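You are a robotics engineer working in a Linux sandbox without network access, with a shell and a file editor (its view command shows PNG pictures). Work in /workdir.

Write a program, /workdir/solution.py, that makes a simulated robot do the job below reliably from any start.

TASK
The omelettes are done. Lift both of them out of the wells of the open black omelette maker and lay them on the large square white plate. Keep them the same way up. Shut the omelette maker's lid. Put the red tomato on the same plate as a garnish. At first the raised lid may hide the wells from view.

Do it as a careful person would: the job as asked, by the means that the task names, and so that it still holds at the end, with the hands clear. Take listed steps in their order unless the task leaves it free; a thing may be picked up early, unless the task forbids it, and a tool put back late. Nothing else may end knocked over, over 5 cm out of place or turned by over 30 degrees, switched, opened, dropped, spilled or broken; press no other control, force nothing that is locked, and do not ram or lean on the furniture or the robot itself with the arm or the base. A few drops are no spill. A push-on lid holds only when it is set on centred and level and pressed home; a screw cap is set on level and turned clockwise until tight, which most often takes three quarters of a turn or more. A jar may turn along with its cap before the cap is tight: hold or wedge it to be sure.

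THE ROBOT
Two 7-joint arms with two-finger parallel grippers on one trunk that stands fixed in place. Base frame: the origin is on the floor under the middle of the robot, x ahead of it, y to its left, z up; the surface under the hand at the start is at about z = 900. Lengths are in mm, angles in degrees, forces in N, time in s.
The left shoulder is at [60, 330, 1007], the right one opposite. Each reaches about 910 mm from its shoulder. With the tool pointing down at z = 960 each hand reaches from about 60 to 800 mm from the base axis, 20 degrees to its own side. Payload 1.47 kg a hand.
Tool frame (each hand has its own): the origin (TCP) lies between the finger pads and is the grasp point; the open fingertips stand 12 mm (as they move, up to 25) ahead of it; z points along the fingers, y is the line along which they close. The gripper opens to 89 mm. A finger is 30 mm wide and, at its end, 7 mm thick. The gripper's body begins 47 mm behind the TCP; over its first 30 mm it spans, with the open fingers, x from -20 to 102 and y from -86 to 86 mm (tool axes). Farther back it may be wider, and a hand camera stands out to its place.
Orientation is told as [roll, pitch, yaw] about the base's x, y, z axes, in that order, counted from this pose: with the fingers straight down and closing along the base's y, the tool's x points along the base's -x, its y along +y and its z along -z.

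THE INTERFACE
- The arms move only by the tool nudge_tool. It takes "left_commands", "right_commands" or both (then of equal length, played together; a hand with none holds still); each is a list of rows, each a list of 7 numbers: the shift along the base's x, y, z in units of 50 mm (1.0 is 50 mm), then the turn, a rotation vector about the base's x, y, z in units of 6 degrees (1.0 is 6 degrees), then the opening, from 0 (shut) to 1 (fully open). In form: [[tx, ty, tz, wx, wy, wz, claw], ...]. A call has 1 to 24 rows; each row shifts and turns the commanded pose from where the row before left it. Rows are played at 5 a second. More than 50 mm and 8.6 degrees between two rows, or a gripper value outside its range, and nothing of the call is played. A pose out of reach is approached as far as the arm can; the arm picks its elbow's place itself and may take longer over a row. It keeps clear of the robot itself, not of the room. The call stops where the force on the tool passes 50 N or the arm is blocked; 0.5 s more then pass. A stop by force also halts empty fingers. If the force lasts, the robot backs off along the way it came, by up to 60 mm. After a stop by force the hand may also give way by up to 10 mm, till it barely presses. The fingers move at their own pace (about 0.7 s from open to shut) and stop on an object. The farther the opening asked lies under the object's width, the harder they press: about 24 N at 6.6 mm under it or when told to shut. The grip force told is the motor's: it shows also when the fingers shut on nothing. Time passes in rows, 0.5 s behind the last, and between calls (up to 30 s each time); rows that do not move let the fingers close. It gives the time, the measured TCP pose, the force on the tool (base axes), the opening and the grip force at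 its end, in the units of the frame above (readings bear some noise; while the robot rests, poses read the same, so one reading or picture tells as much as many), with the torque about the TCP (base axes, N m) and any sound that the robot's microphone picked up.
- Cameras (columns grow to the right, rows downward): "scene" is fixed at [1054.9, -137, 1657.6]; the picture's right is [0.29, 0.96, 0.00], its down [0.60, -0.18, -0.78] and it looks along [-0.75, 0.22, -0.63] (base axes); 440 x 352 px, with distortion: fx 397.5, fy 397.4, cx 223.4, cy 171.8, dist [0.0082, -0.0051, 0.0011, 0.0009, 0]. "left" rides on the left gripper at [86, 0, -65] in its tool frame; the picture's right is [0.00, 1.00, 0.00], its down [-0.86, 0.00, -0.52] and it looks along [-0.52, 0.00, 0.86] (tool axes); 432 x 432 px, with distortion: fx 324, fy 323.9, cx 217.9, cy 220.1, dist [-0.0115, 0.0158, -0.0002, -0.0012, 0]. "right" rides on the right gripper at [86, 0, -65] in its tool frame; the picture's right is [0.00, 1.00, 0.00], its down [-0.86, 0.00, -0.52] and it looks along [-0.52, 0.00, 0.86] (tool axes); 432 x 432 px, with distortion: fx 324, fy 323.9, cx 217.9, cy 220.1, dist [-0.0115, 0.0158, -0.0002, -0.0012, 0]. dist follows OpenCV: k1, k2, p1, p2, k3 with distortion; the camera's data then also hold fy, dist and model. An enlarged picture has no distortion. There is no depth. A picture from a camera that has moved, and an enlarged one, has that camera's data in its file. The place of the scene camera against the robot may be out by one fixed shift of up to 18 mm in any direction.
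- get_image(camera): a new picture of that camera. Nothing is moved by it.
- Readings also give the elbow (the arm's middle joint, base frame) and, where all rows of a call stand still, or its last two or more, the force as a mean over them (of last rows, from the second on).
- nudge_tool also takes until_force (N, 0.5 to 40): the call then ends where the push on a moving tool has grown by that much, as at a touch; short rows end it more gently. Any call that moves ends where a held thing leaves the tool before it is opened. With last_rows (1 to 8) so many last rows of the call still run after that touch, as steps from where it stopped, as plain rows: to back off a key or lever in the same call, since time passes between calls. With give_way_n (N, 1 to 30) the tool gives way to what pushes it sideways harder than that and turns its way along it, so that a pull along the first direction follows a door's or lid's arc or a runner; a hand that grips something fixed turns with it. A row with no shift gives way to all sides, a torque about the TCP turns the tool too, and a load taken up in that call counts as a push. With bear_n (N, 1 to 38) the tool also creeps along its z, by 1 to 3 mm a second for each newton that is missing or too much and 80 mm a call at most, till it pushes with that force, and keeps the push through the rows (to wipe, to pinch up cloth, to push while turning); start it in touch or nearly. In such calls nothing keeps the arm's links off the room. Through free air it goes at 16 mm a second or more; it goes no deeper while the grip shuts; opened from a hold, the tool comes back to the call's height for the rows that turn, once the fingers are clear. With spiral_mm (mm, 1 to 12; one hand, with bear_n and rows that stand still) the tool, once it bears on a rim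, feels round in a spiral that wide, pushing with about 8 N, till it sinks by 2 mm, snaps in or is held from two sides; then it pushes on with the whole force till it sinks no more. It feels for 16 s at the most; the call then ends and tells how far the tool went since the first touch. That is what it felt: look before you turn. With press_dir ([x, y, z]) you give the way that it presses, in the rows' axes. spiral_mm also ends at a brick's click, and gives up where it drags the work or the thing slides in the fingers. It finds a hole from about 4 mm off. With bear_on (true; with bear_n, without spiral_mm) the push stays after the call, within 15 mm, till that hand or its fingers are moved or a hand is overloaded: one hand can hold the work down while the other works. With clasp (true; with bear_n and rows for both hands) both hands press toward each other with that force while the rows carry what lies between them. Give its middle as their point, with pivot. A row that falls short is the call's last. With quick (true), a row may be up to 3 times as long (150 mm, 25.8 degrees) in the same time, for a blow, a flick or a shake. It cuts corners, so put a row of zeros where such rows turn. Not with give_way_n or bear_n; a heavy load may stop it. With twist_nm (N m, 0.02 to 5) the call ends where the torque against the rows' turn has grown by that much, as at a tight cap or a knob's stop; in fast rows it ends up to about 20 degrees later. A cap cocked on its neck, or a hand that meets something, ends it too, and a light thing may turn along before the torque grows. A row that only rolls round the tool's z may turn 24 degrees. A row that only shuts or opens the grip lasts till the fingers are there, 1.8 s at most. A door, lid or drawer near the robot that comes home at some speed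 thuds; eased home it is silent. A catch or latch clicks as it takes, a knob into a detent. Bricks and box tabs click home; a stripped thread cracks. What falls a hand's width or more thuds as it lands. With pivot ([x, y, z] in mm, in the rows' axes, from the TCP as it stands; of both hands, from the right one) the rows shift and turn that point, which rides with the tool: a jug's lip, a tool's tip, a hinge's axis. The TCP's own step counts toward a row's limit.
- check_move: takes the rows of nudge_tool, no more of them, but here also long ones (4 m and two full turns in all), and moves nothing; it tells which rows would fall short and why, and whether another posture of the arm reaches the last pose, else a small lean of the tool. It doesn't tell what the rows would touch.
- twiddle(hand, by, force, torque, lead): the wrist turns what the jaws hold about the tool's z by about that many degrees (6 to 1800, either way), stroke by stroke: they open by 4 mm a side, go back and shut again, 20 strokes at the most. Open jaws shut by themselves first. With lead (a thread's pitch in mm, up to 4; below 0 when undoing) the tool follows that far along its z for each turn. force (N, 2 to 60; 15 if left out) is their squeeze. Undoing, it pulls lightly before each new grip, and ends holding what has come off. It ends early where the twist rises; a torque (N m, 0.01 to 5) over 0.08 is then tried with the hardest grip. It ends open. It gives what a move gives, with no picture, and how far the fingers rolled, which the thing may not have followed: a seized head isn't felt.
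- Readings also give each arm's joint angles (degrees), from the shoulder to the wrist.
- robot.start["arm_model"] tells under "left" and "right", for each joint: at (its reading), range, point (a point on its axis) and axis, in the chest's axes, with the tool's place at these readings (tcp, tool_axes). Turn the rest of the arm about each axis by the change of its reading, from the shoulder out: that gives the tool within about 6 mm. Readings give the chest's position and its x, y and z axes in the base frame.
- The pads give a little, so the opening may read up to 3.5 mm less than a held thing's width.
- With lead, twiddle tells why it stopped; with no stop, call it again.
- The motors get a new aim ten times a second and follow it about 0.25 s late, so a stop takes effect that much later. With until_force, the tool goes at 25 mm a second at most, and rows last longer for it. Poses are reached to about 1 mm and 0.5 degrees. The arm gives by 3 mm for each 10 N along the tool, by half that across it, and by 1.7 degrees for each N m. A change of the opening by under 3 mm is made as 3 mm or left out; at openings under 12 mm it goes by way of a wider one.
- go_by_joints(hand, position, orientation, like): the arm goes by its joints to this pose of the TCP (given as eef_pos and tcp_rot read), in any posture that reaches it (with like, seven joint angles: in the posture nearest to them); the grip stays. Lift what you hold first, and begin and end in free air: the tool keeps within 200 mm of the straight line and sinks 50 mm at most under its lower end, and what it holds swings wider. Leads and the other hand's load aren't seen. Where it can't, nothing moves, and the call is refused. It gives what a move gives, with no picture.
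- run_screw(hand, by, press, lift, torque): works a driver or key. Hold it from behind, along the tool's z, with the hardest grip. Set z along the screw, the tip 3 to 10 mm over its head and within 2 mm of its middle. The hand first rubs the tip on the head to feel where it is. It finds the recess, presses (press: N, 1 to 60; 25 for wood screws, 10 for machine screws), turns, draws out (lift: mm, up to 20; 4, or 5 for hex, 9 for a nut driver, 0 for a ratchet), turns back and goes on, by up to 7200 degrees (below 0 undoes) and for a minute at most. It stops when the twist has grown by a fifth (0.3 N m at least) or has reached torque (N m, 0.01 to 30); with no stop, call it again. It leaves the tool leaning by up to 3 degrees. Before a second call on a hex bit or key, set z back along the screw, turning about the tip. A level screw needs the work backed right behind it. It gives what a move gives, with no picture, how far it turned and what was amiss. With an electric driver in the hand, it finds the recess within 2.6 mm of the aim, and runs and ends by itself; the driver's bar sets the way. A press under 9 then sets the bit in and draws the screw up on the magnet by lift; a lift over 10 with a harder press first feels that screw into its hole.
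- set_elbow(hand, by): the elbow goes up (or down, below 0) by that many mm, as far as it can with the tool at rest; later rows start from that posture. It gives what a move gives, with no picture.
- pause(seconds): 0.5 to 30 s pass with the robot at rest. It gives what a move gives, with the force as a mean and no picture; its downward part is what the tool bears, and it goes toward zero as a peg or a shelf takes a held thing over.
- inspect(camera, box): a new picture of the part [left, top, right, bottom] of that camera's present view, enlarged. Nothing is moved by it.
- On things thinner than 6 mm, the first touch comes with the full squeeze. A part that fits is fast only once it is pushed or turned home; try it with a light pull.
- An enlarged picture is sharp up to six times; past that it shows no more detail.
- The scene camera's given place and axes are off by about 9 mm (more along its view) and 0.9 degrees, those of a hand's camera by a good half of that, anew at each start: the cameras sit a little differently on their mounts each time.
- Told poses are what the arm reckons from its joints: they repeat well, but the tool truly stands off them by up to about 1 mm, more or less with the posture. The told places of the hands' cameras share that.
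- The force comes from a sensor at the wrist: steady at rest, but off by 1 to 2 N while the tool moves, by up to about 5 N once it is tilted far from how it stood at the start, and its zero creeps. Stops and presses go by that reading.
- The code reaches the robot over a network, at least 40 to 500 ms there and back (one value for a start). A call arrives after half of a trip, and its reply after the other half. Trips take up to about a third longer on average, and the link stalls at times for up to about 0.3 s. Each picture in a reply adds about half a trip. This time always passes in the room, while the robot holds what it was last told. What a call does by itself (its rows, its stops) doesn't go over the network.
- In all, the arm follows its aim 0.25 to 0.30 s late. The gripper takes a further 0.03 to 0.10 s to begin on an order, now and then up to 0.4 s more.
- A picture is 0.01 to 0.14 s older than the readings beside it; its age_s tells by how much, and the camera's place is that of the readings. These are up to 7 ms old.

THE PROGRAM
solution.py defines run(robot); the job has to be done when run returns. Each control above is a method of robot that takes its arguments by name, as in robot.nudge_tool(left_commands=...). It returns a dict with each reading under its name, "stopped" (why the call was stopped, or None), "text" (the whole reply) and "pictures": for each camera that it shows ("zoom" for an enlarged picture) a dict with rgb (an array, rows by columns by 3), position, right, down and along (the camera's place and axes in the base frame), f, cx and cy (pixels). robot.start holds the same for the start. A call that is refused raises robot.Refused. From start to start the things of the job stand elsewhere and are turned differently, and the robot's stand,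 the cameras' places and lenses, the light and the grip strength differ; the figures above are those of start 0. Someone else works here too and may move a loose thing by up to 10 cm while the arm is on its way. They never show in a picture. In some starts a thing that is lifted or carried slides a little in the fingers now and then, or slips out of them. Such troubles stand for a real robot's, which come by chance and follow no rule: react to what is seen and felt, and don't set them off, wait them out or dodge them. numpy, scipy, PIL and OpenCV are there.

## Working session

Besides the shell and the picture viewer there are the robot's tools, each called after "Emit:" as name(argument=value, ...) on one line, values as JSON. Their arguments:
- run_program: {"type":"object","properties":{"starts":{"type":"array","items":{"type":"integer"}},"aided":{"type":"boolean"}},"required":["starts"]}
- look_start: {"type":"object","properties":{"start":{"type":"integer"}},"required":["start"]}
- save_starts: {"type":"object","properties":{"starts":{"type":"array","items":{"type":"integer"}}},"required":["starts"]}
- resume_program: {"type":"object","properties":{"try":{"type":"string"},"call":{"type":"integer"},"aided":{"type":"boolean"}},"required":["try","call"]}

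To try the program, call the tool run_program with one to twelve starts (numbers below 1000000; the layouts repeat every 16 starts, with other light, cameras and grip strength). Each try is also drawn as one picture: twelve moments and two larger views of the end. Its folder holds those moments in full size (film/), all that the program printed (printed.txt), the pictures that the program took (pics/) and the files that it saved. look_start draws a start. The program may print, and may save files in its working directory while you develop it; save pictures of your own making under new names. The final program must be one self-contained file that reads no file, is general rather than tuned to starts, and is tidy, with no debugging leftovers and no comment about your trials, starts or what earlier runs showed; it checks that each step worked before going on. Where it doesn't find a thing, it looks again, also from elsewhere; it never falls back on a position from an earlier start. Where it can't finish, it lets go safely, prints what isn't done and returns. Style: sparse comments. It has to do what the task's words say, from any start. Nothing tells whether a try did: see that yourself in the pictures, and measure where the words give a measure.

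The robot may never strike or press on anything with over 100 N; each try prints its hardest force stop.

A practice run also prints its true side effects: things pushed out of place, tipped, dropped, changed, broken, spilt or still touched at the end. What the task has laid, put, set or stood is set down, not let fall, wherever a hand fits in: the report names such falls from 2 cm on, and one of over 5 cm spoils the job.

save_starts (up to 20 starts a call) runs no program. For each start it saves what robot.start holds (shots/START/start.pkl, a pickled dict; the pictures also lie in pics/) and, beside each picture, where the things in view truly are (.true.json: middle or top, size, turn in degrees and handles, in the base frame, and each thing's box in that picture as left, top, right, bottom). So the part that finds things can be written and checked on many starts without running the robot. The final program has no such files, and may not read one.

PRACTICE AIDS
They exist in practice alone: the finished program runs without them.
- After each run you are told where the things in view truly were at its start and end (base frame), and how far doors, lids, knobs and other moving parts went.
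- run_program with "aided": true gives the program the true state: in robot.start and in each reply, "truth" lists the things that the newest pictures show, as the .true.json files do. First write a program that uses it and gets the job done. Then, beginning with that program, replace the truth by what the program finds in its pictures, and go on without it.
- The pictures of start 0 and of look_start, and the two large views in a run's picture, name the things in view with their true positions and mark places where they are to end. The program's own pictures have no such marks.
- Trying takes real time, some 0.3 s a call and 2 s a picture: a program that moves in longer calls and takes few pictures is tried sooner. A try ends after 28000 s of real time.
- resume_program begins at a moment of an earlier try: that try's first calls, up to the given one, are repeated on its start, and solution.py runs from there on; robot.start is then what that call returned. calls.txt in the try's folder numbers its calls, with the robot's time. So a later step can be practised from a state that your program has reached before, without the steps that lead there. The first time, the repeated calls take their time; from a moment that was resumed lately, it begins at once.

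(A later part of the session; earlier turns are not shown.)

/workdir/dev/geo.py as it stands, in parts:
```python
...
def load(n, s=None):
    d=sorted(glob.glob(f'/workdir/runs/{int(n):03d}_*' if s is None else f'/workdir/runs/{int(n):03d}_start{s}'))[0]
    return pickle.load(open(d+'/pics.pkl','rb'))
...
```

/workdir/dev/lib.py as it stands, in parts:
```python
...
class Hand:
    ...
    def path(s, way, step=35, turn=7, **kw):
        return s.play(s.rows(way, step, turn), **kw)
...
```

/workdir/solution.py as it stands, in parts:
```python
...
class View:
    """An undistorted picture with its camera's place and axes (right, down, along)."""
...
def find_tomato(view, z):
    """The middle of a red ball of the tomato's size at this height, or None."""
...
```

View /workdir/dev/v.png

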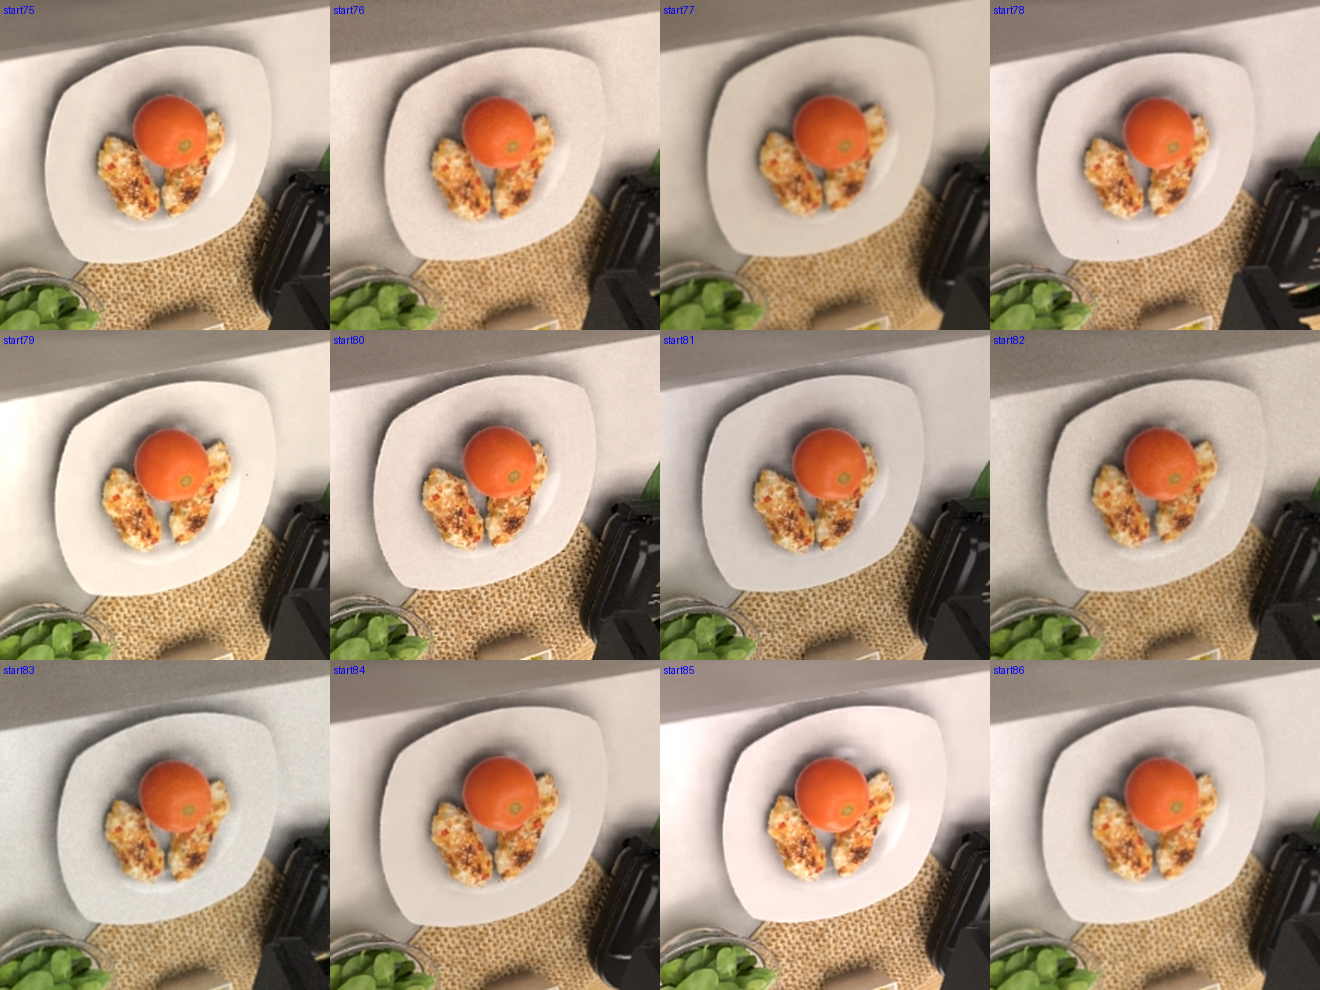

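View /workdir/runs/035_start75/film.png

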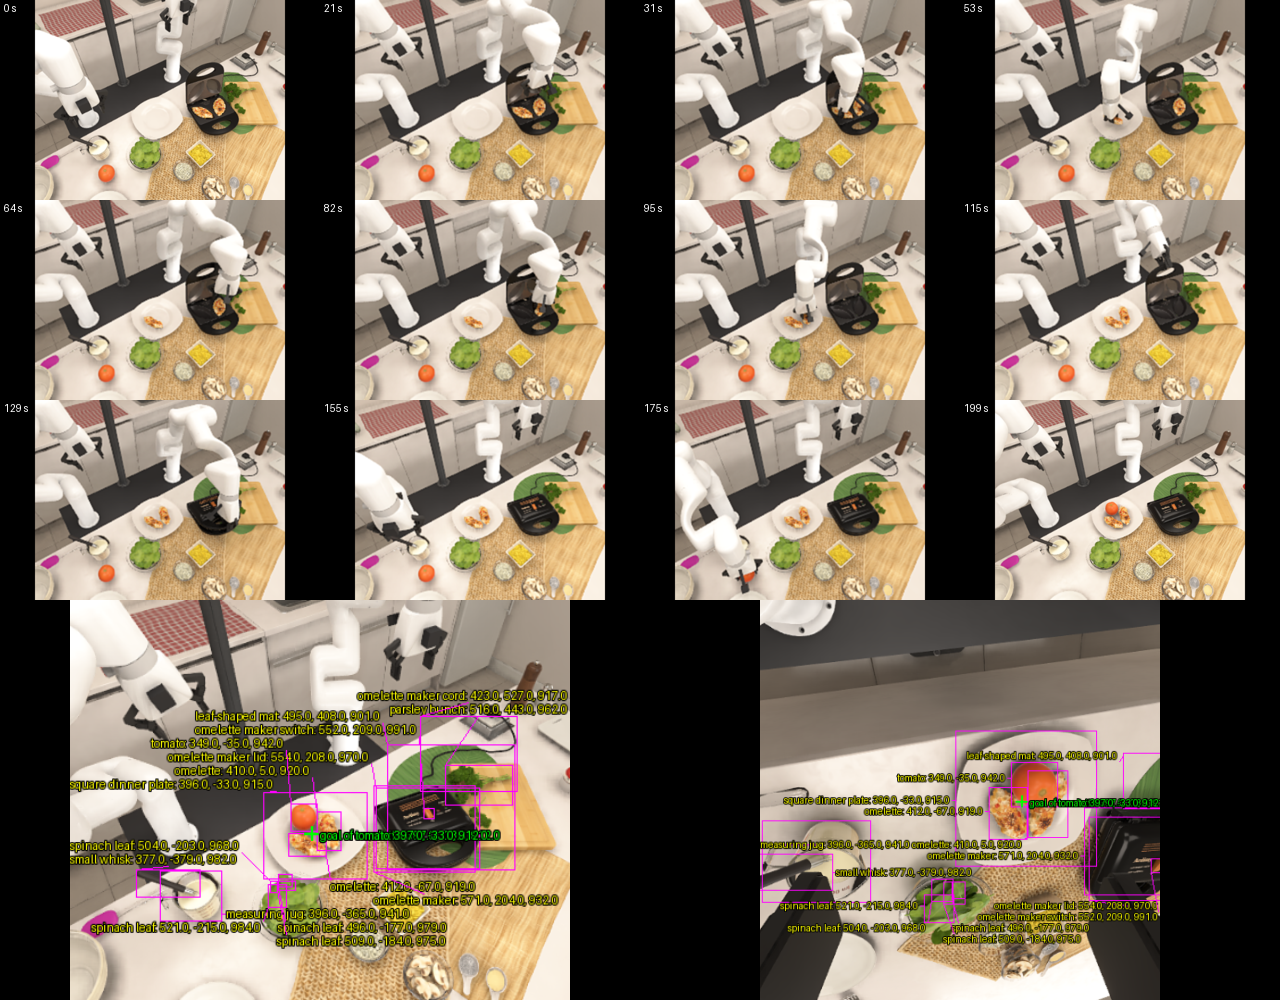

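Emit:
run_program(starts=[87,88,89,90,1203,20411,77777,314159,500002,654321,808086,999983])

```text
start 87: the program ran to its end; ended at 189 s after 113 calls; force stops 0; side effects: none; picture: runs/036_start87/film.png
truly, at the start (base frame, mm): omelette middle [625.0, 62.0, 948.0]; square dinner plate middle [500.0, -136.0, 915.0], turned 88.0 degrees; omelette middle [648.0, 162.0, 948.0]; omelette maker lid middle [539.0, 134.0, 1038.0], turned to 99.0 degrees (shut 0.0, open 99.0); tomato middle [417.0, -303.0, 934.0]; omelette maker switch middle [519.0, 138.0, 1032.0], turned to -11.0 degrees (shut -11.0, open 11.0); parsley bunch middle [615.0, 343.0, 962.0], turned 90.0 degrees; spinach leaf middle [596.0, -277.0, 979.0], turned -167.0 degrees
truly, at the end (base frame, mm): omelette middle [513.0, -179.0, 919.0]; square dinner plate middle [500.0, -136.0, 915.0], turned 88.0 degrees; omelette middle [515.0, -106.0, 919.0]; omelette maker lid middle [654.0, 108.0, 970.0], turned to -0.0 degrees (shut 0.0, open 99.0); tomato middle [454.0, -156.0, 941.0]; omelette maker switch middle [652.0, 109.0, 991.0], turned to -11.0 degrees (shut -11.0, open 11.0); small whisk middle [477.0, -479.0, 982.0], turned 91.0 degrees; parsley bunch middle [615.0, 343.0, 962.0], turned 90.0 degrees; measuring jug middle [497.0, -465.0, 941.0], turned -112.0 degrees; leaf-shaped mat middle [595.0, 308.0, 901.0], its own corners [[811.0, 150.0, 902.0], [746.0, 391.0, 901.0], [505.0, 495.0, 901.0], [474.0, 143.0, 901.0]], 100% lying open; omelette maker middle [671.0, 104.0, 932.0], turned 77.0 degrees; omelette maker cord middle [522.0, 427.0, 917.0]; spinach leaf middle [596.0, -277.0, 979.0], turned -167.0 degrees; spinach leaf middle [621.0, -315.0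, 984.0], turned 131.0 degrees; spinach leaf middle [604.0, -303.0, 968.0], turned -20.0 degrees; spinach leaf middle [609.0, -284.0, 975.0], turned -8.0 degrees
truly, parts that move: omelette maker lid turns from 0 (shut) to 99 (open) degrees: 99 at the start, -0 to 99 on the way, -0 at the end; omelette maker switch turns from -11 (shut) to 11 (open) degrees: -11 at the start, -11 to -11 on the way, -11 at the end
Both omelettes and the tomato are on the plate, and the lid is shut.

start 88: the program ran to its end; ended at 188 s after 114 calls; force stops 0; side effects: none; picture: runs/036_start88/film.png
truly, at the start (base frame, mm): omelette middle [575.0, 112.0, 948.0]; square dinner plate middle [450.0, -86.0, 915.0], turned 87.0 degrees; omelette middle [598.0, 212.0, 948.0]; omelette maker lid middle [489.0, 184.0, 1038.0], turned to 99.0 degrees (shut 0.0, open 99.0); tomato middle [363.0, -259.0, 934.0]; omelette maker switch middle [469.0, 188.0, 1032.0], turned to -11.0 degrees (shut -11.0, open 11.0); spinach leaf middle [546.0, -227.0, 979.0], turned -167.0 degrees; spinach leaf middle [559.0, -234.0, 975.0], turned -8.0 degrees; spinach leaf middle [564.0, -235.0, 970.0], turned -38.0 degrees; spinach leaf middle [553.0, -229.0, 954.0], turned 68.0 degrees; spinach leaf middle [554.0, -253.0, 968.0], turned -20.0 degrees; spinach leaf middle [571.0, -265.0, 984.0], turned 131.0 degrees; spinach leaf middle [595.0, -229.0, 988.0], turned -95.0 degrees; spinach leaf middle [578.0, -203.0, 958.0], turned -119.0 degrees; spinach leaf middle [588.0, -239.0, 978.0], turned -87.0 degrees; spinach leaf middle [599.0, -209.0, 971.0], turned 100.0 degrees
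truly, at the end (base frame, mm): omelette middle [469.0, -123.0, 919.0]; square dinner plate middle [450.0, -86.0, 915.0], turned 87.0 degrees; omelette middle [469.0, -51.0, 919.0]; omelette maker lid middle [605.0, 159.0, 970.0], turned to -0.0 degrees (shut 0.0, open 99.0); tomato middle [405.0, -86.0, 942.0]; omelette maker switch middle [603.0, 160.0, 991.0], turned to -11.0 degrees (shut -11.0, open 11.0); small whisk middle [427.0, -429.0, 982.0], turned 91.0 degrees; parsley bunch middle [565.0, 393.0, 962.0], turned 90.0 degrees; measuring jug middle [447.0, -415.0, 941.0], turned -112.0 degrees; leaf-shaped mat middle [545.0, 358.0, 901.0], its own corners [[761.0, 200.0, 902.0], [696.0, 441.0, 901.0], [455.0, 545.0, 901.0], [424.0, 193.0, 901.0]], 100% lying open; omelette maker cord middle [472.0, 476.0, 917.0]; omelette maker middle [622.0, 156.0, 932.0], turned 79.0 degrees; spinach leaf middle [546.0, -227.0, 979.0], turned -167.0 degrees; spinach leaf middle [571.0, -265.0, 984.0], turned 131.0 degrees; spinach leaf middle [554.0, -253.0, 968.0], turned -20.0 degrees; spinach leaf middle [559.0, -234.0, 975.0], turned -8.0 degrees
truly, parts that move: omelette maker lid turns from 0 (shut) to 99 (open) degrees: 99 at the start, -0 to 99 on the way, -0 at the end; omelette maker switch turns from -11 (shut) to 11 (open) degrees: -11 at the start, -11 to -11 on the way, -11 at the end
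Both omelettes and the tomato are on the plate, and the lid is shut.

start 89: the program ran to its end; ended at 187 s after 111 calls; force stops 0; side effects: none; picture: runs/036_start89/film.png
truly, at the start (base frame, mm): omelette middle [575.0, 112.0, 948.0]; square dinner plate middle [446.0, -84.0, 915.0], turned 89.0 degrees; omelette middle [598.0, 212.0, 948.0]; omelette maker lid middle [489.0, 184.0, 1038.0], turned to 99.0 degrees (shut 0.0, open 99.0); tomato middle [353.0, -263.0, 934.0]; omelette maker switch middle [469.0, 188.0, 1032.0], turned to -11.0 degrees (shut -11.0, open 11.0); spinach leaf middle [546.0, -227.0, 979.0], turned -167.0 degrees; spinach leaf middle [559.0, -234.0, 975.0], turned -8.0 degrees; omelette maker middle [620.0, 154.0, 933.0], turned 77.0 degrees; spinach leaf middle [564.0, -235.0, 970.0], turned -38.0 degrees; spinach leaf middle [554.0, -253.0, 968.0], turned -20.0 degrees; spinach leaf middle [553.0, -229.0, 954.0], turned 68.0 degrees; spinach leaf middle [571.0, -265.0, 984.0], turned 131.0 degrees; spinach leaf middle [595.0, -229.0, 988.0], turned -95.0 degrees; spinach leaf middle [578.0, -203.0, 958.0], turned -119.0 degrees; spinach leaf middle [588.0, -239.0, 978.0], turned -87.0 degrees
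truly, at the end (base frame, mm): omelette middle [461.0, -120.0, 919.0]; square dinner plate middle [446.0, -84.0, 915.0], turned 89.0 degrees; omelette middle [463.0, -48.0, 920.0]; omelette maker lid middle [603.0, 159.0, 970.0], turned to -0.0 degrees (shut 0.0, open 99.0); tomato middle [398.0, -81.0, 942.0]; omelette maker switch middle [601.0, 159.0, 991.0], turned to -11.0 degrees (shut -11.0, open 11.0); parsley bunch middle [565.0, 393.0, 962.0], turned 90.0 degrees; small whisk middle [427.0, -429.0, 982.0], turned 91.0 degrees; leaf-shaped mat middle [545.0, 358.0, 901.0], its own corners [[761.0, 200.0, 902.0], [696.0, 441.0, 901.0], [455.0, 545.0, 901.0], [424.0, 193.0, 901.0]], 100% lying open; omelette maker cord middle [472.0, 477.0, 917.0]; omelette maker middle [620.0, 155.0, 932.0], turned 78.0 degrees; measuring jug middle [447.0, -415.0, 941.0], turned -112.0 degrees; spinach leaf middle [546.0, -227.0, 979.0], turned -167.0 degrees; spinach leaf middle [571.0, -265.0, 984.0], turned 131.0 degrees; spinach leaf middle [554.0, -253.0, 968.0], turned -20.0 degrees; spinach leaf middle [559.0, -234.0, 975.0], turned -8.0 degrees
truly, parts that move: omelette maker lid turns from 0 (shut) to 99 (open) degrees: 99 at the start, -0 to 99 on the way, -0 at the end; omelette maker switch turns from -11 (shut) to 11 (open) degrees: -11 at the start, -11 to -11 on the way, -11 at the end
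Both omelettes and the tomato are on the plate, and the lid is shut.

start 90: the program ran to its end; ended at 221 s after 132 calls; force stops 0; side effects: none; picture: runs/036_start90/film.png
truly, at the start (base frame, mm): omelette middle [625.0, 112.0, 948.0]; square dinner plate middle [496.0, -84.0, 915.0], turned 89.0 degrees; omelette middle [648.0, 212.0, 948.0]; omelette maker lid middle [539.0, 183.0, 1038.0], turned to 99.0 degrees (shut 0.0, open 99.0); tomato middle [449.0, -275.0, 934.0]; omelette maker switch middle [519.0, 188.0, 1032.0], turned to -11.0 degrees (shut -11.0, open 11.0); spinach leaf middle [596.0, -227.0, 979.0], turned -167.0 degrees; spinach leaf middle [609.0, -234.0, 975.0], turned -8.0 degrees
truly, at the end (base frame, mm): omelette middle [513.0, -122.0, 919.0]; square dinner plate middle [497.0, -84.0, 915.0], turned 89.0 degrees; omelette middle [516.0, -49.0, 919.0]; omelette maker lid middle [655.0, 160.0, 970.0], turned to -0.0 degrees (shut 0.0, open 99.0); tomato middle [452.0, -89.0, 941.0]; omelette maker switch middle [653.0, 161.0, 991.0], turned to -11.0 degrees (shut -11.0, open 11.0); small whisk middle [477.0, -429.0, 982.0], turned 91.0 degrees; parsley bunch middle [616.0, 393.0, 962.0], turned 90.0 degrees; measuring jug middle [496.0, -415.0, 941.0], turned -112.0 degrees; leaf-shaped mat middle [595.0, 358.0, 901.0], its own corners [[811.0, 200.0, 902.0], [746.0, 441.0, 901.0], [505.0, 545.0, 901.0], [474.0, 193.0, 901.0]], 100% lying open; omelette maker cord middle [522.0, 477.0, 917.0]; omelette maker middle [672.0, 156.0, 932.0], turned 78.0 degrees; spinach leaf middle [596.0, -227.0, 979.0], turned -167.0 degrees; spinach leaf middle [621.0, -265.0, 984.0], turned 131.0 degrees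; spinach leaf middle [604.0, -253.0, 968.0], turned -20.0 degrees; spinach leaf middle [609.0, -234.0, 975.0], turned -8.0 degrees
truly, parts that move: omelette maker lid turns from 0 (shut) to 99 (open) degrees: 99 at the start, -0 to 99 on the way, -0 at the end; omelette maker switch turns from -11 (shut) to 11 (open) degrees: -11 at the start, -11 to -11 on the way, -11 at the end
Both omelettes and the tomato are on the plate, and the lid is shut.

start 1203: the program ran to its end; ended at 231 s after 111 calls; force stops 0; side effects: none; picture: runs/036_start1203/film.png
truly, at the start (base frame, mm): omelette middle [625.0, 112.0, 948.0]; square dinner plate middle [497.0, -85.0, 915.0], turned 88.0 degrees; omelette middle [648.0, 212.0, 948.0]; omelette maker lid middle [539.0, 184.0, 1038.0], turned to 99.0 degrees (shut 0.0, open 99.0); tomato middle [438.0, -264.0, 934.0]; omelette maker switch middle [519.0, 188.0, 1032.0], turned to -11.0 degrees (shut -11.0, open 11.0); spinach leaf middle [596.0, -227.0, 979.0], turned -167.0 degrees; spinach leaf middle [609.0, -234.0, 975.0], turned -8.0 degrees
truly, at the end (base frame, mm): omelette middle [513.0, -123.0, 919.0]; square dinner plate middle [497.0, -85.0, 915.0], turned 88.0 degrees; omelette middle [515.0, -49.0, 920.0]; omelette maker lid middle [658.0, 157.0, 970.0], turned to -0.0 degrees (shut 0.0, open 99.0); tomato middle [450.0, -86.0, 942.0]; omelette maker switch middle [656.0, 158.0, 991.0], turned to -11.0 degrees (shut -11.0, open 11.0); small whisk middle [477.0, -429.0, 982.0], turned 91.0 degrees; parsley bunch middle [615.0, 393.0, 962.0], turned 90.0 degrees; leaf-shaped mat middle [596.0, 358.0, 901.0], its own corners [[811.0, 200.0, 902.0], [746.0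, 441.0, 901.0], [505.0, 544.0, 901.0], [475.0, 193.0, 901.0]], 100% lying open; measuring jug middle [497.0, -415.0, 941.0], turned -112.0 degrees; omelette maker cord middle [524.0, 476.0, 917.0]; omelette maker middle [675.0, 153.0, 932.0], turned 77.0 degrees; spinach leaf middle [596.0, -227.0, 979.0], turned -167.0 degrees; spinach leaf middle [621.0, -265.0, 984.0], turned 131.0 degrees; spinach leaf middle [604.0, -253.0, 968.0], turned -20.0 degrees; spinach leaf middle [609.0, -234.0, 975.0], turned -8.0 degrees
truly, parts that move: omelette maker lid turns from 0 (shut) to 99 (open) degrees: 99 at the start, -0 to 99 on the way, -0 at the end; omelette maker switch turns from -11 (shut) to 11 (open) degrees: -11 at the start, -11 to -11 on the way, -11 at the end
Both omelettes and the tomato are on the plate, and the lid is shut.

start 20411: the program ran to its end; ended at 210 s after 117 calls; force stops 0; side effects: none; picture: runs/036_start20411/film.png
truly, at the start (base frame, mm): omelette middle [525.0, 162.0, 948.0]; square dinner plate middle [396.0, -34.0, 915.0], turned 89.0 degrees; omelette middle [548.0, 262.0, 948.0]; omelette maker lid middle [439.0, 233.0, 1038.0], turned to 99.0 degrees (shut 0.0, open 99.0); tomato middle [518.0, -374.0, 934.0]; omelette maker switch middle [419.0, 238.0, 1032.0], turned to -11.0 degrees (shut -11.0, open 11.0); small whisk middle [377.0, -379.0, 982.0], turned 91.0 degrees; measuring jug middle [396.0, -365.0, 941.0], turned -112.0 degrees; spinach leaf middle [521.0, -215.0, 984.0], turned 131.0 degrees; spinach leaf middle [496.0, -177.0, 979.0], turned -167.0 degrees; spinach leaf middle [504.0, -203.0, 968.0], turned -20.0 degrees; spinach leaf middle [532.0, -244.0, 970.0],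 turned 97.0 degrees; spinach leaf middle [539.0, -227.0, 977.0], turned 142.0 degrees; spinach leaf middle [509.0, -184.0, 975.0], turned -8.0 degrees; spinach leaf middle [555.0, -231.0, 984.0], turned 132.0 degrees; spinach leaf middle [516.0, -230.0, 958.0], turned 164.0 degrees
truly, at the end (base frame, mm): omelette middle [411.0, -72.0, 919.0]; square dinner plate middle [396.0, -34.0, 915.0], turned 89.0 degrees; omelette middle [411.0, 1.0, 919.0]; omelette maker lid middle [554.0, 210.0, 970.0], turned to -0.0 degrees (shut 0.0, open 99.0); tomato middle [348.0, -40.0, 942.0]; omelette maker switch middle [552.0, 211.0, 991.0], turned to -11.0 degrees (shut -11.0, open 11.0); small whisk middle [377.0, -379.0, 982.0], turned 91.0 degrees; parsley bunch middle [516.0, 443.0, 962.0], turned 90.0 degrees; leaf-shaped mat middle [495.0, 408.0, 901.0], its own corners [[711.0, 250.0, 902.0], [646.0, 491.0, 901.0], [405.0, 595.0, 901.0], [374.0, 243.0, 901.0]], 100% lying open; omelette maker cord middle [422.0, 528.0, 917.0]; measuring jug middle [396.0, -365.0, 941.0], turned -112.0 degrees; omelette maker middle [571.0, 206.0, 932.0], turned 77.0 degrees; spinach leaf middle [496.0, -177.0, 979.0], turned -167.0 degrees; spinach leaf middle [521.0, -215.0, 984.0], turned 131.0 degrees; spinach leaf middle [504.0, -203.0, 968.0], turned -20.0 degrees; spinach leaf middle [509.0, -184.0, 975.0], turned -8.0 degrees
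truly, parts that move: omelette maker lid turns from 0 (shut) to 99 (open) degrees: 99 at the start, -0 to 99 on the way, -0 at the end; omelette maker switch turns from -11 (shut) to 11 (open) degrees: -11 at the start, -11 to -11 on the way, -11 at the end
Both omelettes and the tomato are on the plate, and the lid is shut.

start 77777: the program ran to its end; ended at 194 s after 110 calls; force stops 0; side effects: none; picture: runs/036_start77777/film.png
truly, at the start (base frame, mm): omelette middle [575.0, 112.0, 948.0]; square dinner plate middle [447.0, -85.0, 915.0], turned 88.0 degrees; omelette middle [598.0, 212.0, 948.0]; omelette maker lid middle [489.0, 184.0, 1038.0], turned to 99.0 degrees (shut 0.0, open 99.0); tomato middle [387.0, -262.0, 934.0]; omelette maker switch middle [469.0, 188.0, 1032.0], turned to -11.0 degrees (shut -11.0, open 11.0); spinach leaf middle [546.0, -227.0, 979.0], turned -167.0 degrees; spinach leaf middle [559.0, -234.0, 975.0], turned -8.0 degrees; spinach leaf middle [564.0, -235.0, 970.0], turned -38.0 degrees; spinach leaf middle [553.0, -229.0, 954.0], turned 68.0 degrees; spinach leaf middle [554.0, -253.0, 968.0], turned -20.0 degrees; spinach leaf middle [571.0, -265.0, 984.0], turned 131.0 degrees; spinach leaf middle [595.0, -229.0, 988.0], turned -95.0 degrees; spinach leaf middle [578.0, -203.0, 958.0], turned -119.0 degrees; spinach leaf middle [588.0, -239.0, 978.0], turned -87.0 degrees; spinach leaf middle [599.0, -209.0, 971.0], turned 100.0 degrees
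truly, at the end (base frame, mm): omelette middle [457.0, -129.0, 919.0]; square dinner plate middle [447.0, -85.0, 915.0], turned 88.0 degrees; omelette middle [461.0, -54.0, 919.0]; omelette maker lid middle [606.0, 159.0, 970.0], turned to -0.0 degrees (shut 0.0, open 99.0); tomato middle [399.0, -102.0, 942.0]; omelette maker switch middle [604.0, 159.0, 991.0], turned to -11.0 degrees (shut -11.0, open 11.0); small whisk middle [427.0, -429.0, 982.0], turned 91.0 degrees; parsley bunch middle [565.0, 393.0, 962.0], turned 90.0 degrees; leaf-shaped mat middle [545.0, 358.0, 901.0], its own corners [[761.0, 200.0, 902.0], [696.0, 441.0, 901.0], [455.0, 545.0, 901.0], [424.0, 193.0, 901.0]], 100% lying open; measuring jug middle [447.0, -415.0, 941.0], turned -112.0 degrees; omelette maker cord middle [473.0, 477.0, 917.0]; omelette maker middle [623.0, 155.0, 932.0], turned 78.0 degrees; spinach leaf middle [546.0, -227.0, 979.0], turned -167.0 degrees; spinach leaf middle [571.0, -265.0, 984.0], turned 131.0 degrees; spinach leaf middle [554.0, -253.0, 968.0], turned -20.0 degrees; spinach leaf middle [559.0, -234.0, 975.0], turned -8.0 degrees
truly, parts that move: omelette maker lid turns from 0 (shut) to 99 (open) degrees: 99 at the start, -0 to 99 on the way, -0 at the end; omelette maker switch turns from -11 (shut) to 11 (open) degrees: -11 at the start, -11 to -11 on the way, -11 at the end
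Both omelettes and the tomato are on the plate, and the lid is shut.

start 314159: the program ran to its end; ended at 197 s after 108 calls; force stops 0; side effects: none; picture: runs/036_start314159/film.png
truly, at the start (base frame, mm): omelette middle [575.0, 112.0, 948.0]; square dinner plate middle [446.0, -85.0, 915.0], turned 89.0 degrees; omelette middle [598.0, 212.0, 948.0]; omelette maker lid middle [489.0, 184.0, 1038.0], turned to 99.0 degrees (shut 0.0, open 99.0); tomato middle [370.0, -290.0, 934.0]; omelette maker switch middle [469.0, 188.0, 1032.0], turned to -11.0 degrees (shut -11.0, open 11.0); spinach leaf middle [546.0, -227.0, 979.0], turned -167.0 degrees; spinach leaf middle [559.0, -234.0, 975.0], turned -8.0 degrees; spinach leaf middle [564.0, -235.0, 970.0], turned -38.0 degrees; spinach leaf middle [553.0, -229.0, 954.0], turned 68.0 degrees; spinach leaf middle [554.0, -253.0, 968.0], turned -20.0 degrees; spinach leaf middle [578.0, -203.0, 958.0], turned -119.0 degrees; spinach leaf middle [595.0, -229.0, 988.0], turned -95.0 degrees; spinach leaf middle [571.0, -265.0, 984.0], turned 131.0 degrees; spinach leaf middle [598.0, -194.0, 967.0], turned -65.0 degrees; spinach leaf middle [599.0, -209.0, 971.0], turned 100.0 degrees
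truly, at the end (base frame, mm): omelette middle [462.0, -112.0, 919.0]; square dinner plate middle [446.0, -84.0, 915.0], turned 89.0 degrees; omelette middle [460.0, -36.0, 921.0]; omelette maker lid middle [605.0, 159.0, 970.0], turned to -0.0 degrees (shut 0.0, open 99.0); tomato middle [404.0, -75.0, 942.0]; omelette maker switch middle [603.0, 159.0, 991.0], turned to -11.0 degrees (shut -11.0, open 11.0); parsley bunch middle [565.0, 393.0, 962.0], turned 90.0 degrees; small whisk middle [427.0, -429.0, 982.0], turned 91.0 degrees; leaf-shaped mat middle [545.0, 358.0, 901.0], its own corners [[761.0, 200.0, 902.0], [696.0, 441.0, 901.0], [455.0, 545.0, 901.0], [425.0, 193.0, 901.0]], 100% lying open; omelette maker cord middle [472.0, 477.0, 917.0]; omelette maker middle [622.0, 155.0, 932.0], turned 78.0 degrees; measuring jug middle [447.0, -415.0, 941.0], turned -112.0 degrees; spinach leaf middle [546.0, -227.0, 979.0], turned -167.0 degrees; spinach leaf middle [571.0, -265.0, 984.0], turned 131.0 degrees; spinach leaf middle [554.0, -253.0, 968.0], turned -20.0 degrees; spinach leaf middle [559.0, -234.0, 975.0], turned -8.0 degrees
truly, parts that move: omelette maker lid turns from 0 (shut) to 99 (open) degrees: 99 at the start, -0 to 99 on the way, -0 at the end; omelette maker switch turns from -11 (shut) to 11 (open) degrees: -11 at the start, -11 to -11 on the way, -11 at the end
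Both omelettes and the tomato are on the plate, and the lid is shut.

start 500002: the program ran to its end; ended at 232 s after 111 calls; force stops 0; side effects: none; picture: runs/036_start500002/film.png
truly, at the start (base frame, mm): omelette middle [575.0, 112.0, 948.0]; square dinner plate middle [446.0, -84.0, 915.0], turned 89.0 degrees; omelette middle [598.0, 212.0, 948.0]; omelette maker lid middle [489.0, 184.0, 1038.0], turned to 99.0 degrees (shut 0.0, open 99.0); tomato middle [352.0, -271.0, 934.0]; omelette maker switch middle [469.0, 188.0, 1032.0], turned to -11.0 degrees (shut -11.0, open 11.0); spinach leaf middle [546.0, -227.0, 979.0], turned -167.0 degrees; spinach leaf middle [559.0, -234.0, 975.0], turned -8.0 degrees; spinach leaf middle [564.0, -235.0, 970.0], turned -38.0 degrees; spinach leaf middle [553.0, -229.0, 954.0], turned 68.0 degrees; spinach leaf middle [554.0, -253.0, 968.0], turned -20.0 degrees; spinach leaf middle [571.0, -265.0, 984.0], turned 131.0 degrees; spinach leaf middle [595.0, -229.0, 988.0], turned -95.0 degrees; spinach leaf middle [578.0, -203.0, 958.0], turned -119.0 degrees; spinach leaf middle [588.0, -239.0, 978.0], turned -87.0 degrees; spinach leaf middle [599.0, -209.0, 971.0], turned 100.0 degrees
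truly, at the end (base frame, mm): omelette middle [462.0, -117.0, 919.0]; square dinner plate middle [446.0, -84.0, 915.0], turned 89.0 degrees; omelette middle [463.0, -45.0, 920.0]; omelette maker lid middle [604.0, 159.0, 970.0], turned to -0.0 degrees (shut 0.0, open 99.0); tomato middle [398.0, -80.0, 942.0]; omelette maker switch middle [602.0, 159.0, 991.0], turned to -11.0 degrees (shut -11.0, open 11.0); parsley bunch middle [565.0, 393.0, 962.0], turned 90.0 degrees; small whisk middle [427.0, -429.0, 982.0], turned 91.0 degrees; leaf-shaped mat middle [545.0, 358.0, 901.0], its own corners [[761.0, 200.0, 902.0], [696.0, 441.0, 901.0], [455.0, 545.0, 901.0], [424.0, 193.0, 901.0]], 100% lying open; omelette maker middle [621.0, 155.0, 932.0], turned 78.0 degrees; omelette maker cord middle [472.0, 477.0, 917.0]; measuring jug middle [447.0, -415.0, 941.0], turned -112.0 degrees; spinach leaf middle [546.0, -227.0, 979.0], turned -167.0 degrees; spinach leaf middle [571.0, -265.0, 984.0], turned 131.0 degrees; spinach leaf middle [554.0, -253.0, 968.0], turned -20.0 degrees; spinach leaf middle [559.0, -234.0, 975.0], turned -8.0 degrees
truly, parts that move: omelette maker lid turns from 0 (shut) to 99 (open) degrees: 99 at the start, -0 to 99 on the way, -0 at the end; omelette maker switch turns from -11 (shut) to 11 (open) degrees: -11 at the start, -11 to -11 on the way, -11 at the end
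Both omelettes and the tomato are on the plate, and the lid is shut.

start 654321: the program ran to its end; ended at 233 s after 132 calls; force stops 0; side effects: none; picture: runs/036_start654321/film.png
truly, at the start (base frame, mm): omelette middle [575.0, 112.0, 948.0]; square dinner plate middle [446.0, -84.0, 915.0], turned 89.0 degrees; omelette middle [598.0, 212.0, 948.0]; omelette maker lid middle [489.0, 184.0, 1038.0], turned to 99.0 degrees (shut 0.0, open 99.0); tomato middle [387.0, -262.0, 934.0]; omelette maker switch middle [469.0, 188.0, 1032.0], turned to -11.0 degrees (shut -11.0, open 11.0); spinach leaf middle [546.0, -227.0, 979.0], turned -167.0 degrees; spinach leaf middle [559.0, -234.0, 975.0], turned -8.0 degrees; spinach leaf middle [564.0, -235.0, 970.0], turned -38.0 degrees; spinach leaf middle [553.0, -229.0, 954.0], turned 68.0 degrees; spinach leaf middle [554.0, -253.0, 968.0], turned -20.0 degrees; spinach leaf middle [571.0, -265.0, 984.0], turned 131.0 degrees; spinach leaf middle [595.0, -229.0, 988.0], turned -95.0 degrees; spinach leaf middle [578.0, -203.0, 958.0], turned -119.0 degrees; spinach leaf middle [588.0, -239.0, 978.0], turned -87.0 degrees; spinach leaf middle [599.0, -209.0, 971.0], turned 100.0 degrees
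truly, at the end (base frame, mm): omelette middle [457.0, -123.0, 919.0]; square dinner plate middle [446.0, -84.0, 915.0], turned 89.0 degrees; omelette middle [457.0, -51.0, 919.0]; omelette maker lid middle [604.0, 162.0, 970.0], turned to -0.0 degrees (shut 0.0, open 99.0); tomato middle [396.0, -92.0, 942.0]; omelette maker switch middle [602.0, 162.0, 991.0], turned to -11.0 degrees (shut -11.0, open 11.0); parsley bunch middle [565.0, 393.0, 962.0], turned 90.0 degrees; small whisk middle [427.0, -429.0, 982.0], turned 91.0 degrees; leaf-shaped mat middle [545.0, 358.0, 901.0], its own corners [[761.0, 200.0, 902.0], [696.0, 441.0, 901.0], [455.0, 545.0, 901.0], [424.0, 193.0, 901.0]], 100% lying open; omelette maker cord middle [471.0, 478.0, 917.0]; measuring jug middle [447.0, -415.0, 941.0], turned -112.0 degrees; omelette maker middle [621.0, 158.0, 932.0], turned 78.0 degrees; spinach leaf middle [546.0, -227.0, 979.0], turned -167.0 degrees; spinach leaf middle [571.0, -265.0, 984.0], turned 131.0 degrees; spinach leaf middle [554.0, -253.0, 968.0], turned -20.0 degrees; spinach leaf middle [559.0, -234.0, 975.0], turned -8.0 degrees
truly, parts that move: omelette maker lid turns from 0 (shut) to 99 (open) degrees: 99 at the start, -0 to 99 on the way, -0 at the end; omelette maker switch turns from -11 (shut) to 11 (open) degrees: -11 at the start, -11 to -11 on the way, -11 at the end
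Both omelettes and the tomato are on the plate, and the lid is shut.

start 808086: the program ran to its end; ended at 189 s after 110 calls; force stops 0; side effects: none; picture: runs/036_start808086/film.png
truly, at the start (base frame, mm): omelette middle [625.0, 162.0, 948.0]; square dinner plate middle [497.0, -35.0, 915.0], turned 88.0 degrees; omelette middle [648.0, 262.0, 948.0]; omelette maker lid middle [539.0, 233.0, 1038.0], turned to 99.0 degrees (shut 0.0, open 99.0); tomato middle [401.0, -214.0, 934.0]; omelette maker switch middle [519.0, 238.0, 1032.0], turned to -11.0 degrees (shut -11.0, open 11.0); spinach leaf middle [596.0, -177.0, 979.0], turned -167.0 degrees; spinach leaf middle [609.0, -184.0, 975.0], turned -8.0 degrees; spinach leaf middle [603.0, -179.0, 954.0], turned 68.0 degrees; spinach leaf middle [614.0, -185.0, 970.0], turned -38.0 degrees; spinach leaf middle [604.0, -203.0, 968.0], turned -20.0 degrees; spinach leaf middle [621.0, -215.0, 984.0], turned 131.0 degrees; spinach leaf middle [628.0, -153.0, 958.0], turned -119.0 degrees; spinach leaf middle [645.0, -179.0, 988.0], turned -95.0 degrees
truly, at the end (base frame, mm): omelette middle [517.0, -70.0, 919.0]; square dinner plate middle [497.0, -34.0, 915.0], turned 88.0 degrees; omelette middle [516.0, 2.0, 920.0]; omelette maker lid middle [654.0, 210.0, 970.0], turned to -0.0 degrees (shut 0.0, open 99.0); tomato middle [453.0, -33.0, 942.0]; omelette maker switch middle [652.0, 211.0, 991.0], turned to -11.0 degrees (shut -11.0, open 11.0); small whisk middle [477.0, -379.0, 982.0], turned 91.0 degrees; parsley bunch middle [616.0, 443.0, 962.0], turned 90.0 degrees; measuring jug middle [496.0, -365.0, 941.0], turned -112.0 degrees; leaf-shaped mat middle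 [595.0, 408.0, 901.0], its own corners [[811.0, 250.0, 902.0], [746.0, 491.0, 901.0], [505.0, 595.0, 901.0], [474.0, 243.0, 901.0]], 100% lying open; omelette maker cord middle [522.0, 528.0, 917.0]; omelette maker middle [671.0, 206.0, 932.0], turned 78.0 degrees; spinach leaf middle [596.0, -177.0, 979.0], turned -167.0 degrees; spinach leaf middle [621.0, -215.0, 984.0], turned 131.0 degrees; spinach leaf middle [604.0, -203.0, 968.0], turned -20.0 degrees; spinach leaf middle [609.0, -184.0, 975.0], turned -8.0 degrees
truly, parts that move: omelette maker lid turns from 0 (shut) to 99 (open) degrees: 99 at the start, -0 to 99 on the way, -0 at the end; omelette maker switch turns from -11 (shut) to 11 (open) degrees: -11 at the start, -11 to -11 on the way, -11 at the end
Both omelettes and the tomato are on the plate, and the lid is shut.

start 999983: the program ran to its end; ended at 198 s after 109 calls; force stops 0; side effects: none; picture: runs/036_start999983/film.png
truly, at the start (base frame, mm): omelette middle [575.0, 112.0, 948.0]; square dinner plate middle [445.0, -85.0, 915.0], turned 89.0 degrees; omelette middle [598.0, 212.0, 948.0]; omelette maker lid middle [489.0, 183.0, 1038.0], turned to 99.0 degrees (shut 0.0, open 99.0); tomato middle [370.0, -290.0, 934.0]; omelette maker switch middle [469.0, 188.0, 1032.0], turned to -11.0 degrees (shut -11.0, open 11.0); spinach leaf middle [546.0, -227.0, 979.0], turned -167.0 degrees; spinach leaf middle [559.0, -234.0, 975.0], turned -8.0 degrees; spinach leaf middle [564.0, -235.0, 970.0], turned -38.0 degrees; spinach leaf middle [554.0, -253.0, 968.0], turned -20.0 degrees; spinach leaf middle [553.0, -229.0, 954.0], turned 68.0 degrees; spinach leaf middle [571.0, -265.0, 984.0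], turned 131.0 degrees; spinach leaf middle [595.0, -229.0, 988.0], turned -95.0 degrees
truly, at the end (base frame, mm): omelette middle [461.0, -116.0, 918.0]; square dinner plate middle [447.0, -83.0, 915.0], turned 89.0 degrees; omelette middle [461.0, -45.0, 920.0]; omelette maker lid middle [604.0, 159.0, 970.0], turned to -0.0 degrees (shut 0.0, open 99.0); tomato middle [397.0, -86.0, 942.0]; omelette maker switch middle [602.0, 159.0, 991.0], turned to -11.0 degrees (shut -11.0, open 11.0); parsley bunch middle [566.0, 393.0, 962.0], turned 90.0 degrees; small whisk middle [427.0, -429.0, 982.0], turned 91.0 degrees; leaf-shaped mat middle [545.0, 358.0, 901.0], its own corners [[761.0, 200.0, 902.0], [696.0, 441.0, 901.0], [455.0, 545.0, 901.0], [424.0, 193.0, 901.0]], 100% lying open; omelette maker cord middle [472.0, 477.0, 917.0]; omelette maker middle [621.0, 155.0, 932.0], turned 78.0 degrees; measuring jug middle [446.0, -415.0, 941.0], turned -112.0 degrees; spinach leaf middle [546.0, -227.0, 979.0], turned -167.0 degrees; spinach leaf middle [571.0, -265.0, 984.0], turned 131.0 degrees; spinach leaf middle [554.0, -253.0, 968.0], turned -20.0 degrees; spinach leaf middle [559.0, -234.0, 975.0], turned -8.0 degrees
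truly, parts that move: omelette maker lid turns from 0 (shut) to 99 (open) degrees: 99 at the start, -0 to 99 on the way, -0 at the end; omelette maker switch turns from -11 (shut) to 11 (open) degrees: -11 at the start, -11 to -11 on the way, -11 at the end
Both omelettes and the tomato are on the plate, and the lid is shut.
```

```bash
cd /workdir && for s in 90 654321 89; do echo start $s; python - <<EOF
L=[l.split() for l in open('/workdir/runs/036_start$s/calls.txt')]
print(''.join('I' if l[3]=='get_image' else 'n' for l in L))
print([ (l[0],l[1]) for l in L[-48:]] if $s!=89 else '')
EOF
done
python - <<'EOF'
import glob, json, numpy as np, cv2, sys
from PIL import Image, ImageDraw
sys.path.insert(0,'/workdir')
import solution as S
rows=[]
for s in (90,654321):
    fs=sorted(glob.glob(f'/workdir/runs/036_start{s}/pics/*right*.png'))[-11:]
    row=[]
    for f in fs:
        pic=json.load(open(f[:-3]+'json')); pic['rgb']=np.asarray(Image.open(f).convert('RGB'))
        try:
            t=S.find_tomato(S.View(pic),933.5)
        except Exception as e: t=repr(e)
        print(s,f[-13:],np.round(pic['position']),t)
        im=Image.open(f).convert('RGB').resize((215,215)); ImageDraw.Draw(im).text((3,3),f'{s} {f[-13:-10]}',fill=(0,0,255)); row.append(im)
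    rows.append(row)
M=Image.new('RGB',(215*6,215*4))
for r,row in enumerate(rows):
    for i,t in enumerate(row): M.paste(t,(215*(i%6),215*(2*r+i//6)))
M.save('/workdir/dev/v2.png')
tiles=[]
for d in sorted(glob.glob('/workdir/runs/036_start*')):
    f=sorted(glob.glob(d+'/pics/*right*.png'))[-1]
    im=Image.open(f).convert('RGB')
    a=np.asarray(im).astype(float)
    red=(a[...,0]-a[...,1]-abs(a[...,1]-a[...,2])/2)/(a[...,0]+30)>0.35
    n,l,s,c=cv2.connectedComponentsWithStats(red.astype(np.uint8))
    x,y=c[1+s[1:,4].argmax()]
    t=im.crop((int(x-110),int(y-85),int(x+110),int(y+135))).resize((300,300),Image.LANCZOS)
    ImageDraw.Draw(t).text((4,4),d.split('_')[-1],fill=(0,0,255))
    tiles.append(t)
M=Image.new('RGB',(300*4,300*3))
for i,t in enumerate(tiles): M.paste(t,(300*(i%4),300*(i//4)))
M.save('/workdir/dev/v.png')
EOF
```

```text
start 90
nInInInInnInInnnnnnnnnnnnnnInnnnnInInnnnnnnnnnnnnInnnnnInnInnnnnnnnnnnnnnnnnnnnnnnnInInInnInInnnnnnnnInnnnInInInnInInnnnnnnnInnnnnnI
[('85', '149.5'), ('86', '149.6'), ('87', '152.7'), ('88', '152.8'), ('89', '154.1'), ('90', '157.9'), ('91', '158.0'), ('92', '160.6'), ('93', '160.7'), ('94', '164.0'), ('95', '165.0'), ('96', '165.8'), ('97', '166.6'), ('98', '167.9'), ('99', '169.4'), ('100', '170.8'), ('101', '172.3'), ('102', '172.4'), ('103', '173.7'), ('104', '175.1'), ('105', '176.7'), ('106', '180.8'), ('107', '180.8'), ('108', '182.6'), ('109', '182.7'), ('110', '186.0'), ('111', '186.1'), ('112', '187.4'), ('113', '191.2'), ('114', '191.3'), ('115', '194.0'), ('116', '194.1'), ('117', '197.4'), ('118', '198.4'), ('119', '199.7'), ('120', '201.0'), ('121', '202.3'), ('122', '203.9'), ('123', '205.8'), ('124', '208.8'), ('125', '208.9'), ('126', '210.1'), ('127', '212.9'), ('128', '213.9'), ('129', '215.5'), ('130',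 '217.1'), ('131', '221.1'), ('132', '221.2')]
start 654321
nInInInInnInInnnnnnnnnnnnnInnnnnnInInnnnnnnnnnnnnnnInnnnnInnInnnnnnnnnnnnnnnnnnnnnnnnInInInnInInnnnnnnnnnnInInInnInInnnnnnnnInnnnnnI
[('85', '156.2'), ('86', '156.3'), ('87', '158.2'), ('88', '158.3'), ('89', '162.2'), ('90', '162.4'), ('91', '164.2'), ('92', '168.0'), ('93', '168.2'), ('94', '170.9'), ('95', '171.1'), ('96', '174.4'), ('97', '175.5'), ('98', '176.9'), ('99', '178.3'), ('100', '179.7'), ('101', '181.5'), ('102', '183.2'), ('103', '184.3'), ('104', '185.8'), ('105', '187.8'), ('106', '191.9'), ('107', '192.0'), ('108', '193.8'), ('109', '194.0'), ('110', '197.1'), ('111', '197.3'), ('112', '198.9'), ('113', '202.7'), ('114', '202.9'), ('115', '205.6'), ('116', '205.7'), ('117', '209.1'), ('118', '210.1'), ('119', '211.5'), ('120', '212.9'), ('121', '214.3'), ('122', '215.9'), ('123', '217.4'), ('124', '219.7'), ('125', '219.8'), ('126', '221.0'), ('127', '223.8'), ('128', '224.9'), ('129', '226.6'), ('130', '228.2'), ('131', '232.3'), ('132', '232.4')]
start 89
nInInInInnInInnnnnnnnnnnnnnInnnnnInInnnnnnnnnnnnnnInnnnnInnInnnnnnnnnnnnnnnnnnnnnnnnInInInnInInnnnnnnnnInnnnnnI

90 105_right.png [ 224. -286. 1324.] [ 450.67500487 -274.92578577  933.5       ]
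90 107_right.png [ 323. -240. 1265.] [ 449.80783882 -277.20115609  933.5       ]
90 110_right.png [ 467. -191. 1215.] [ 447.07795985 -277.08713361  933.5       ]
90 113_right.png [ 448. -191. 1103.] [ 448.35048679 -275.43710669  933.5       ]
90 115_right.png [ 448. -190. 1060.] [ 448.59527031 -274.505286    933.5       ]
90 132_right.png [ 224. -286. 1326.] [ 375.07738064 -370.38591015  933.5       ]
90 134_right.png [ 246. -336. 1264.] [ 371.89522158 -373.09005263  933.5       ]
90 136_right.png [ 389. -287. 1214.] [ 370.7453331  -372.18482609  933.5       ]
90 140_right.png [ 371. -286. 1103.] [ 372.31238112 -369.34102042  933.5       ]
90 142_right.png [ 372. -284. 1060.] [ 372.9004345  -367.12556342  933.5       ]
90 160_right.png [ 223. -285. 1324.] [453.51580154 -88.79707455 933.5       ]
654321 108_right.png [ 167. -285. 1324.] [ 375.86534655 -260.98302256  933.5       ]
654321 110_right.png [ 254. -226. 1264.] [ 377.96452257 -256.74210221  933.5       ]
654321 113_right.png [ 398. -177. 1214.] [ 389.05455012 -253.74321106  933.5       ]
654321 116_right.png [ 364. -176. 1103.] [ 386.41241272 -254.84487278  933.5       ]
654321 119_right.png [ 364. -179. 1060.] [ 386.16075937 -255.90539851  933.5       ]
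654321 133_right.png [ 167. -286. 1324.] [ 375.59196131 -252.94661898  933.5       ]
654321 135_right.png [ 255. -217. 1265.] [ 378.22387404 -248.71153995  933.5       ]
654321 137_right.png [ 399. -168. 1214.] [ 389.41544777 -245.53611695  933.5       ]
654321 141_right.png [ 430. -177. 1104.] [ 391.47978562 -249.0336377   933.5       ]
654321 143_right.png [ 430. -179. 1059.] [ 391.20186105 -249.32412232  933.5       ]
654321 161_right.png [ 166. -285. 1324.] [389.2489025  -87.32404356 933.5       ]
```

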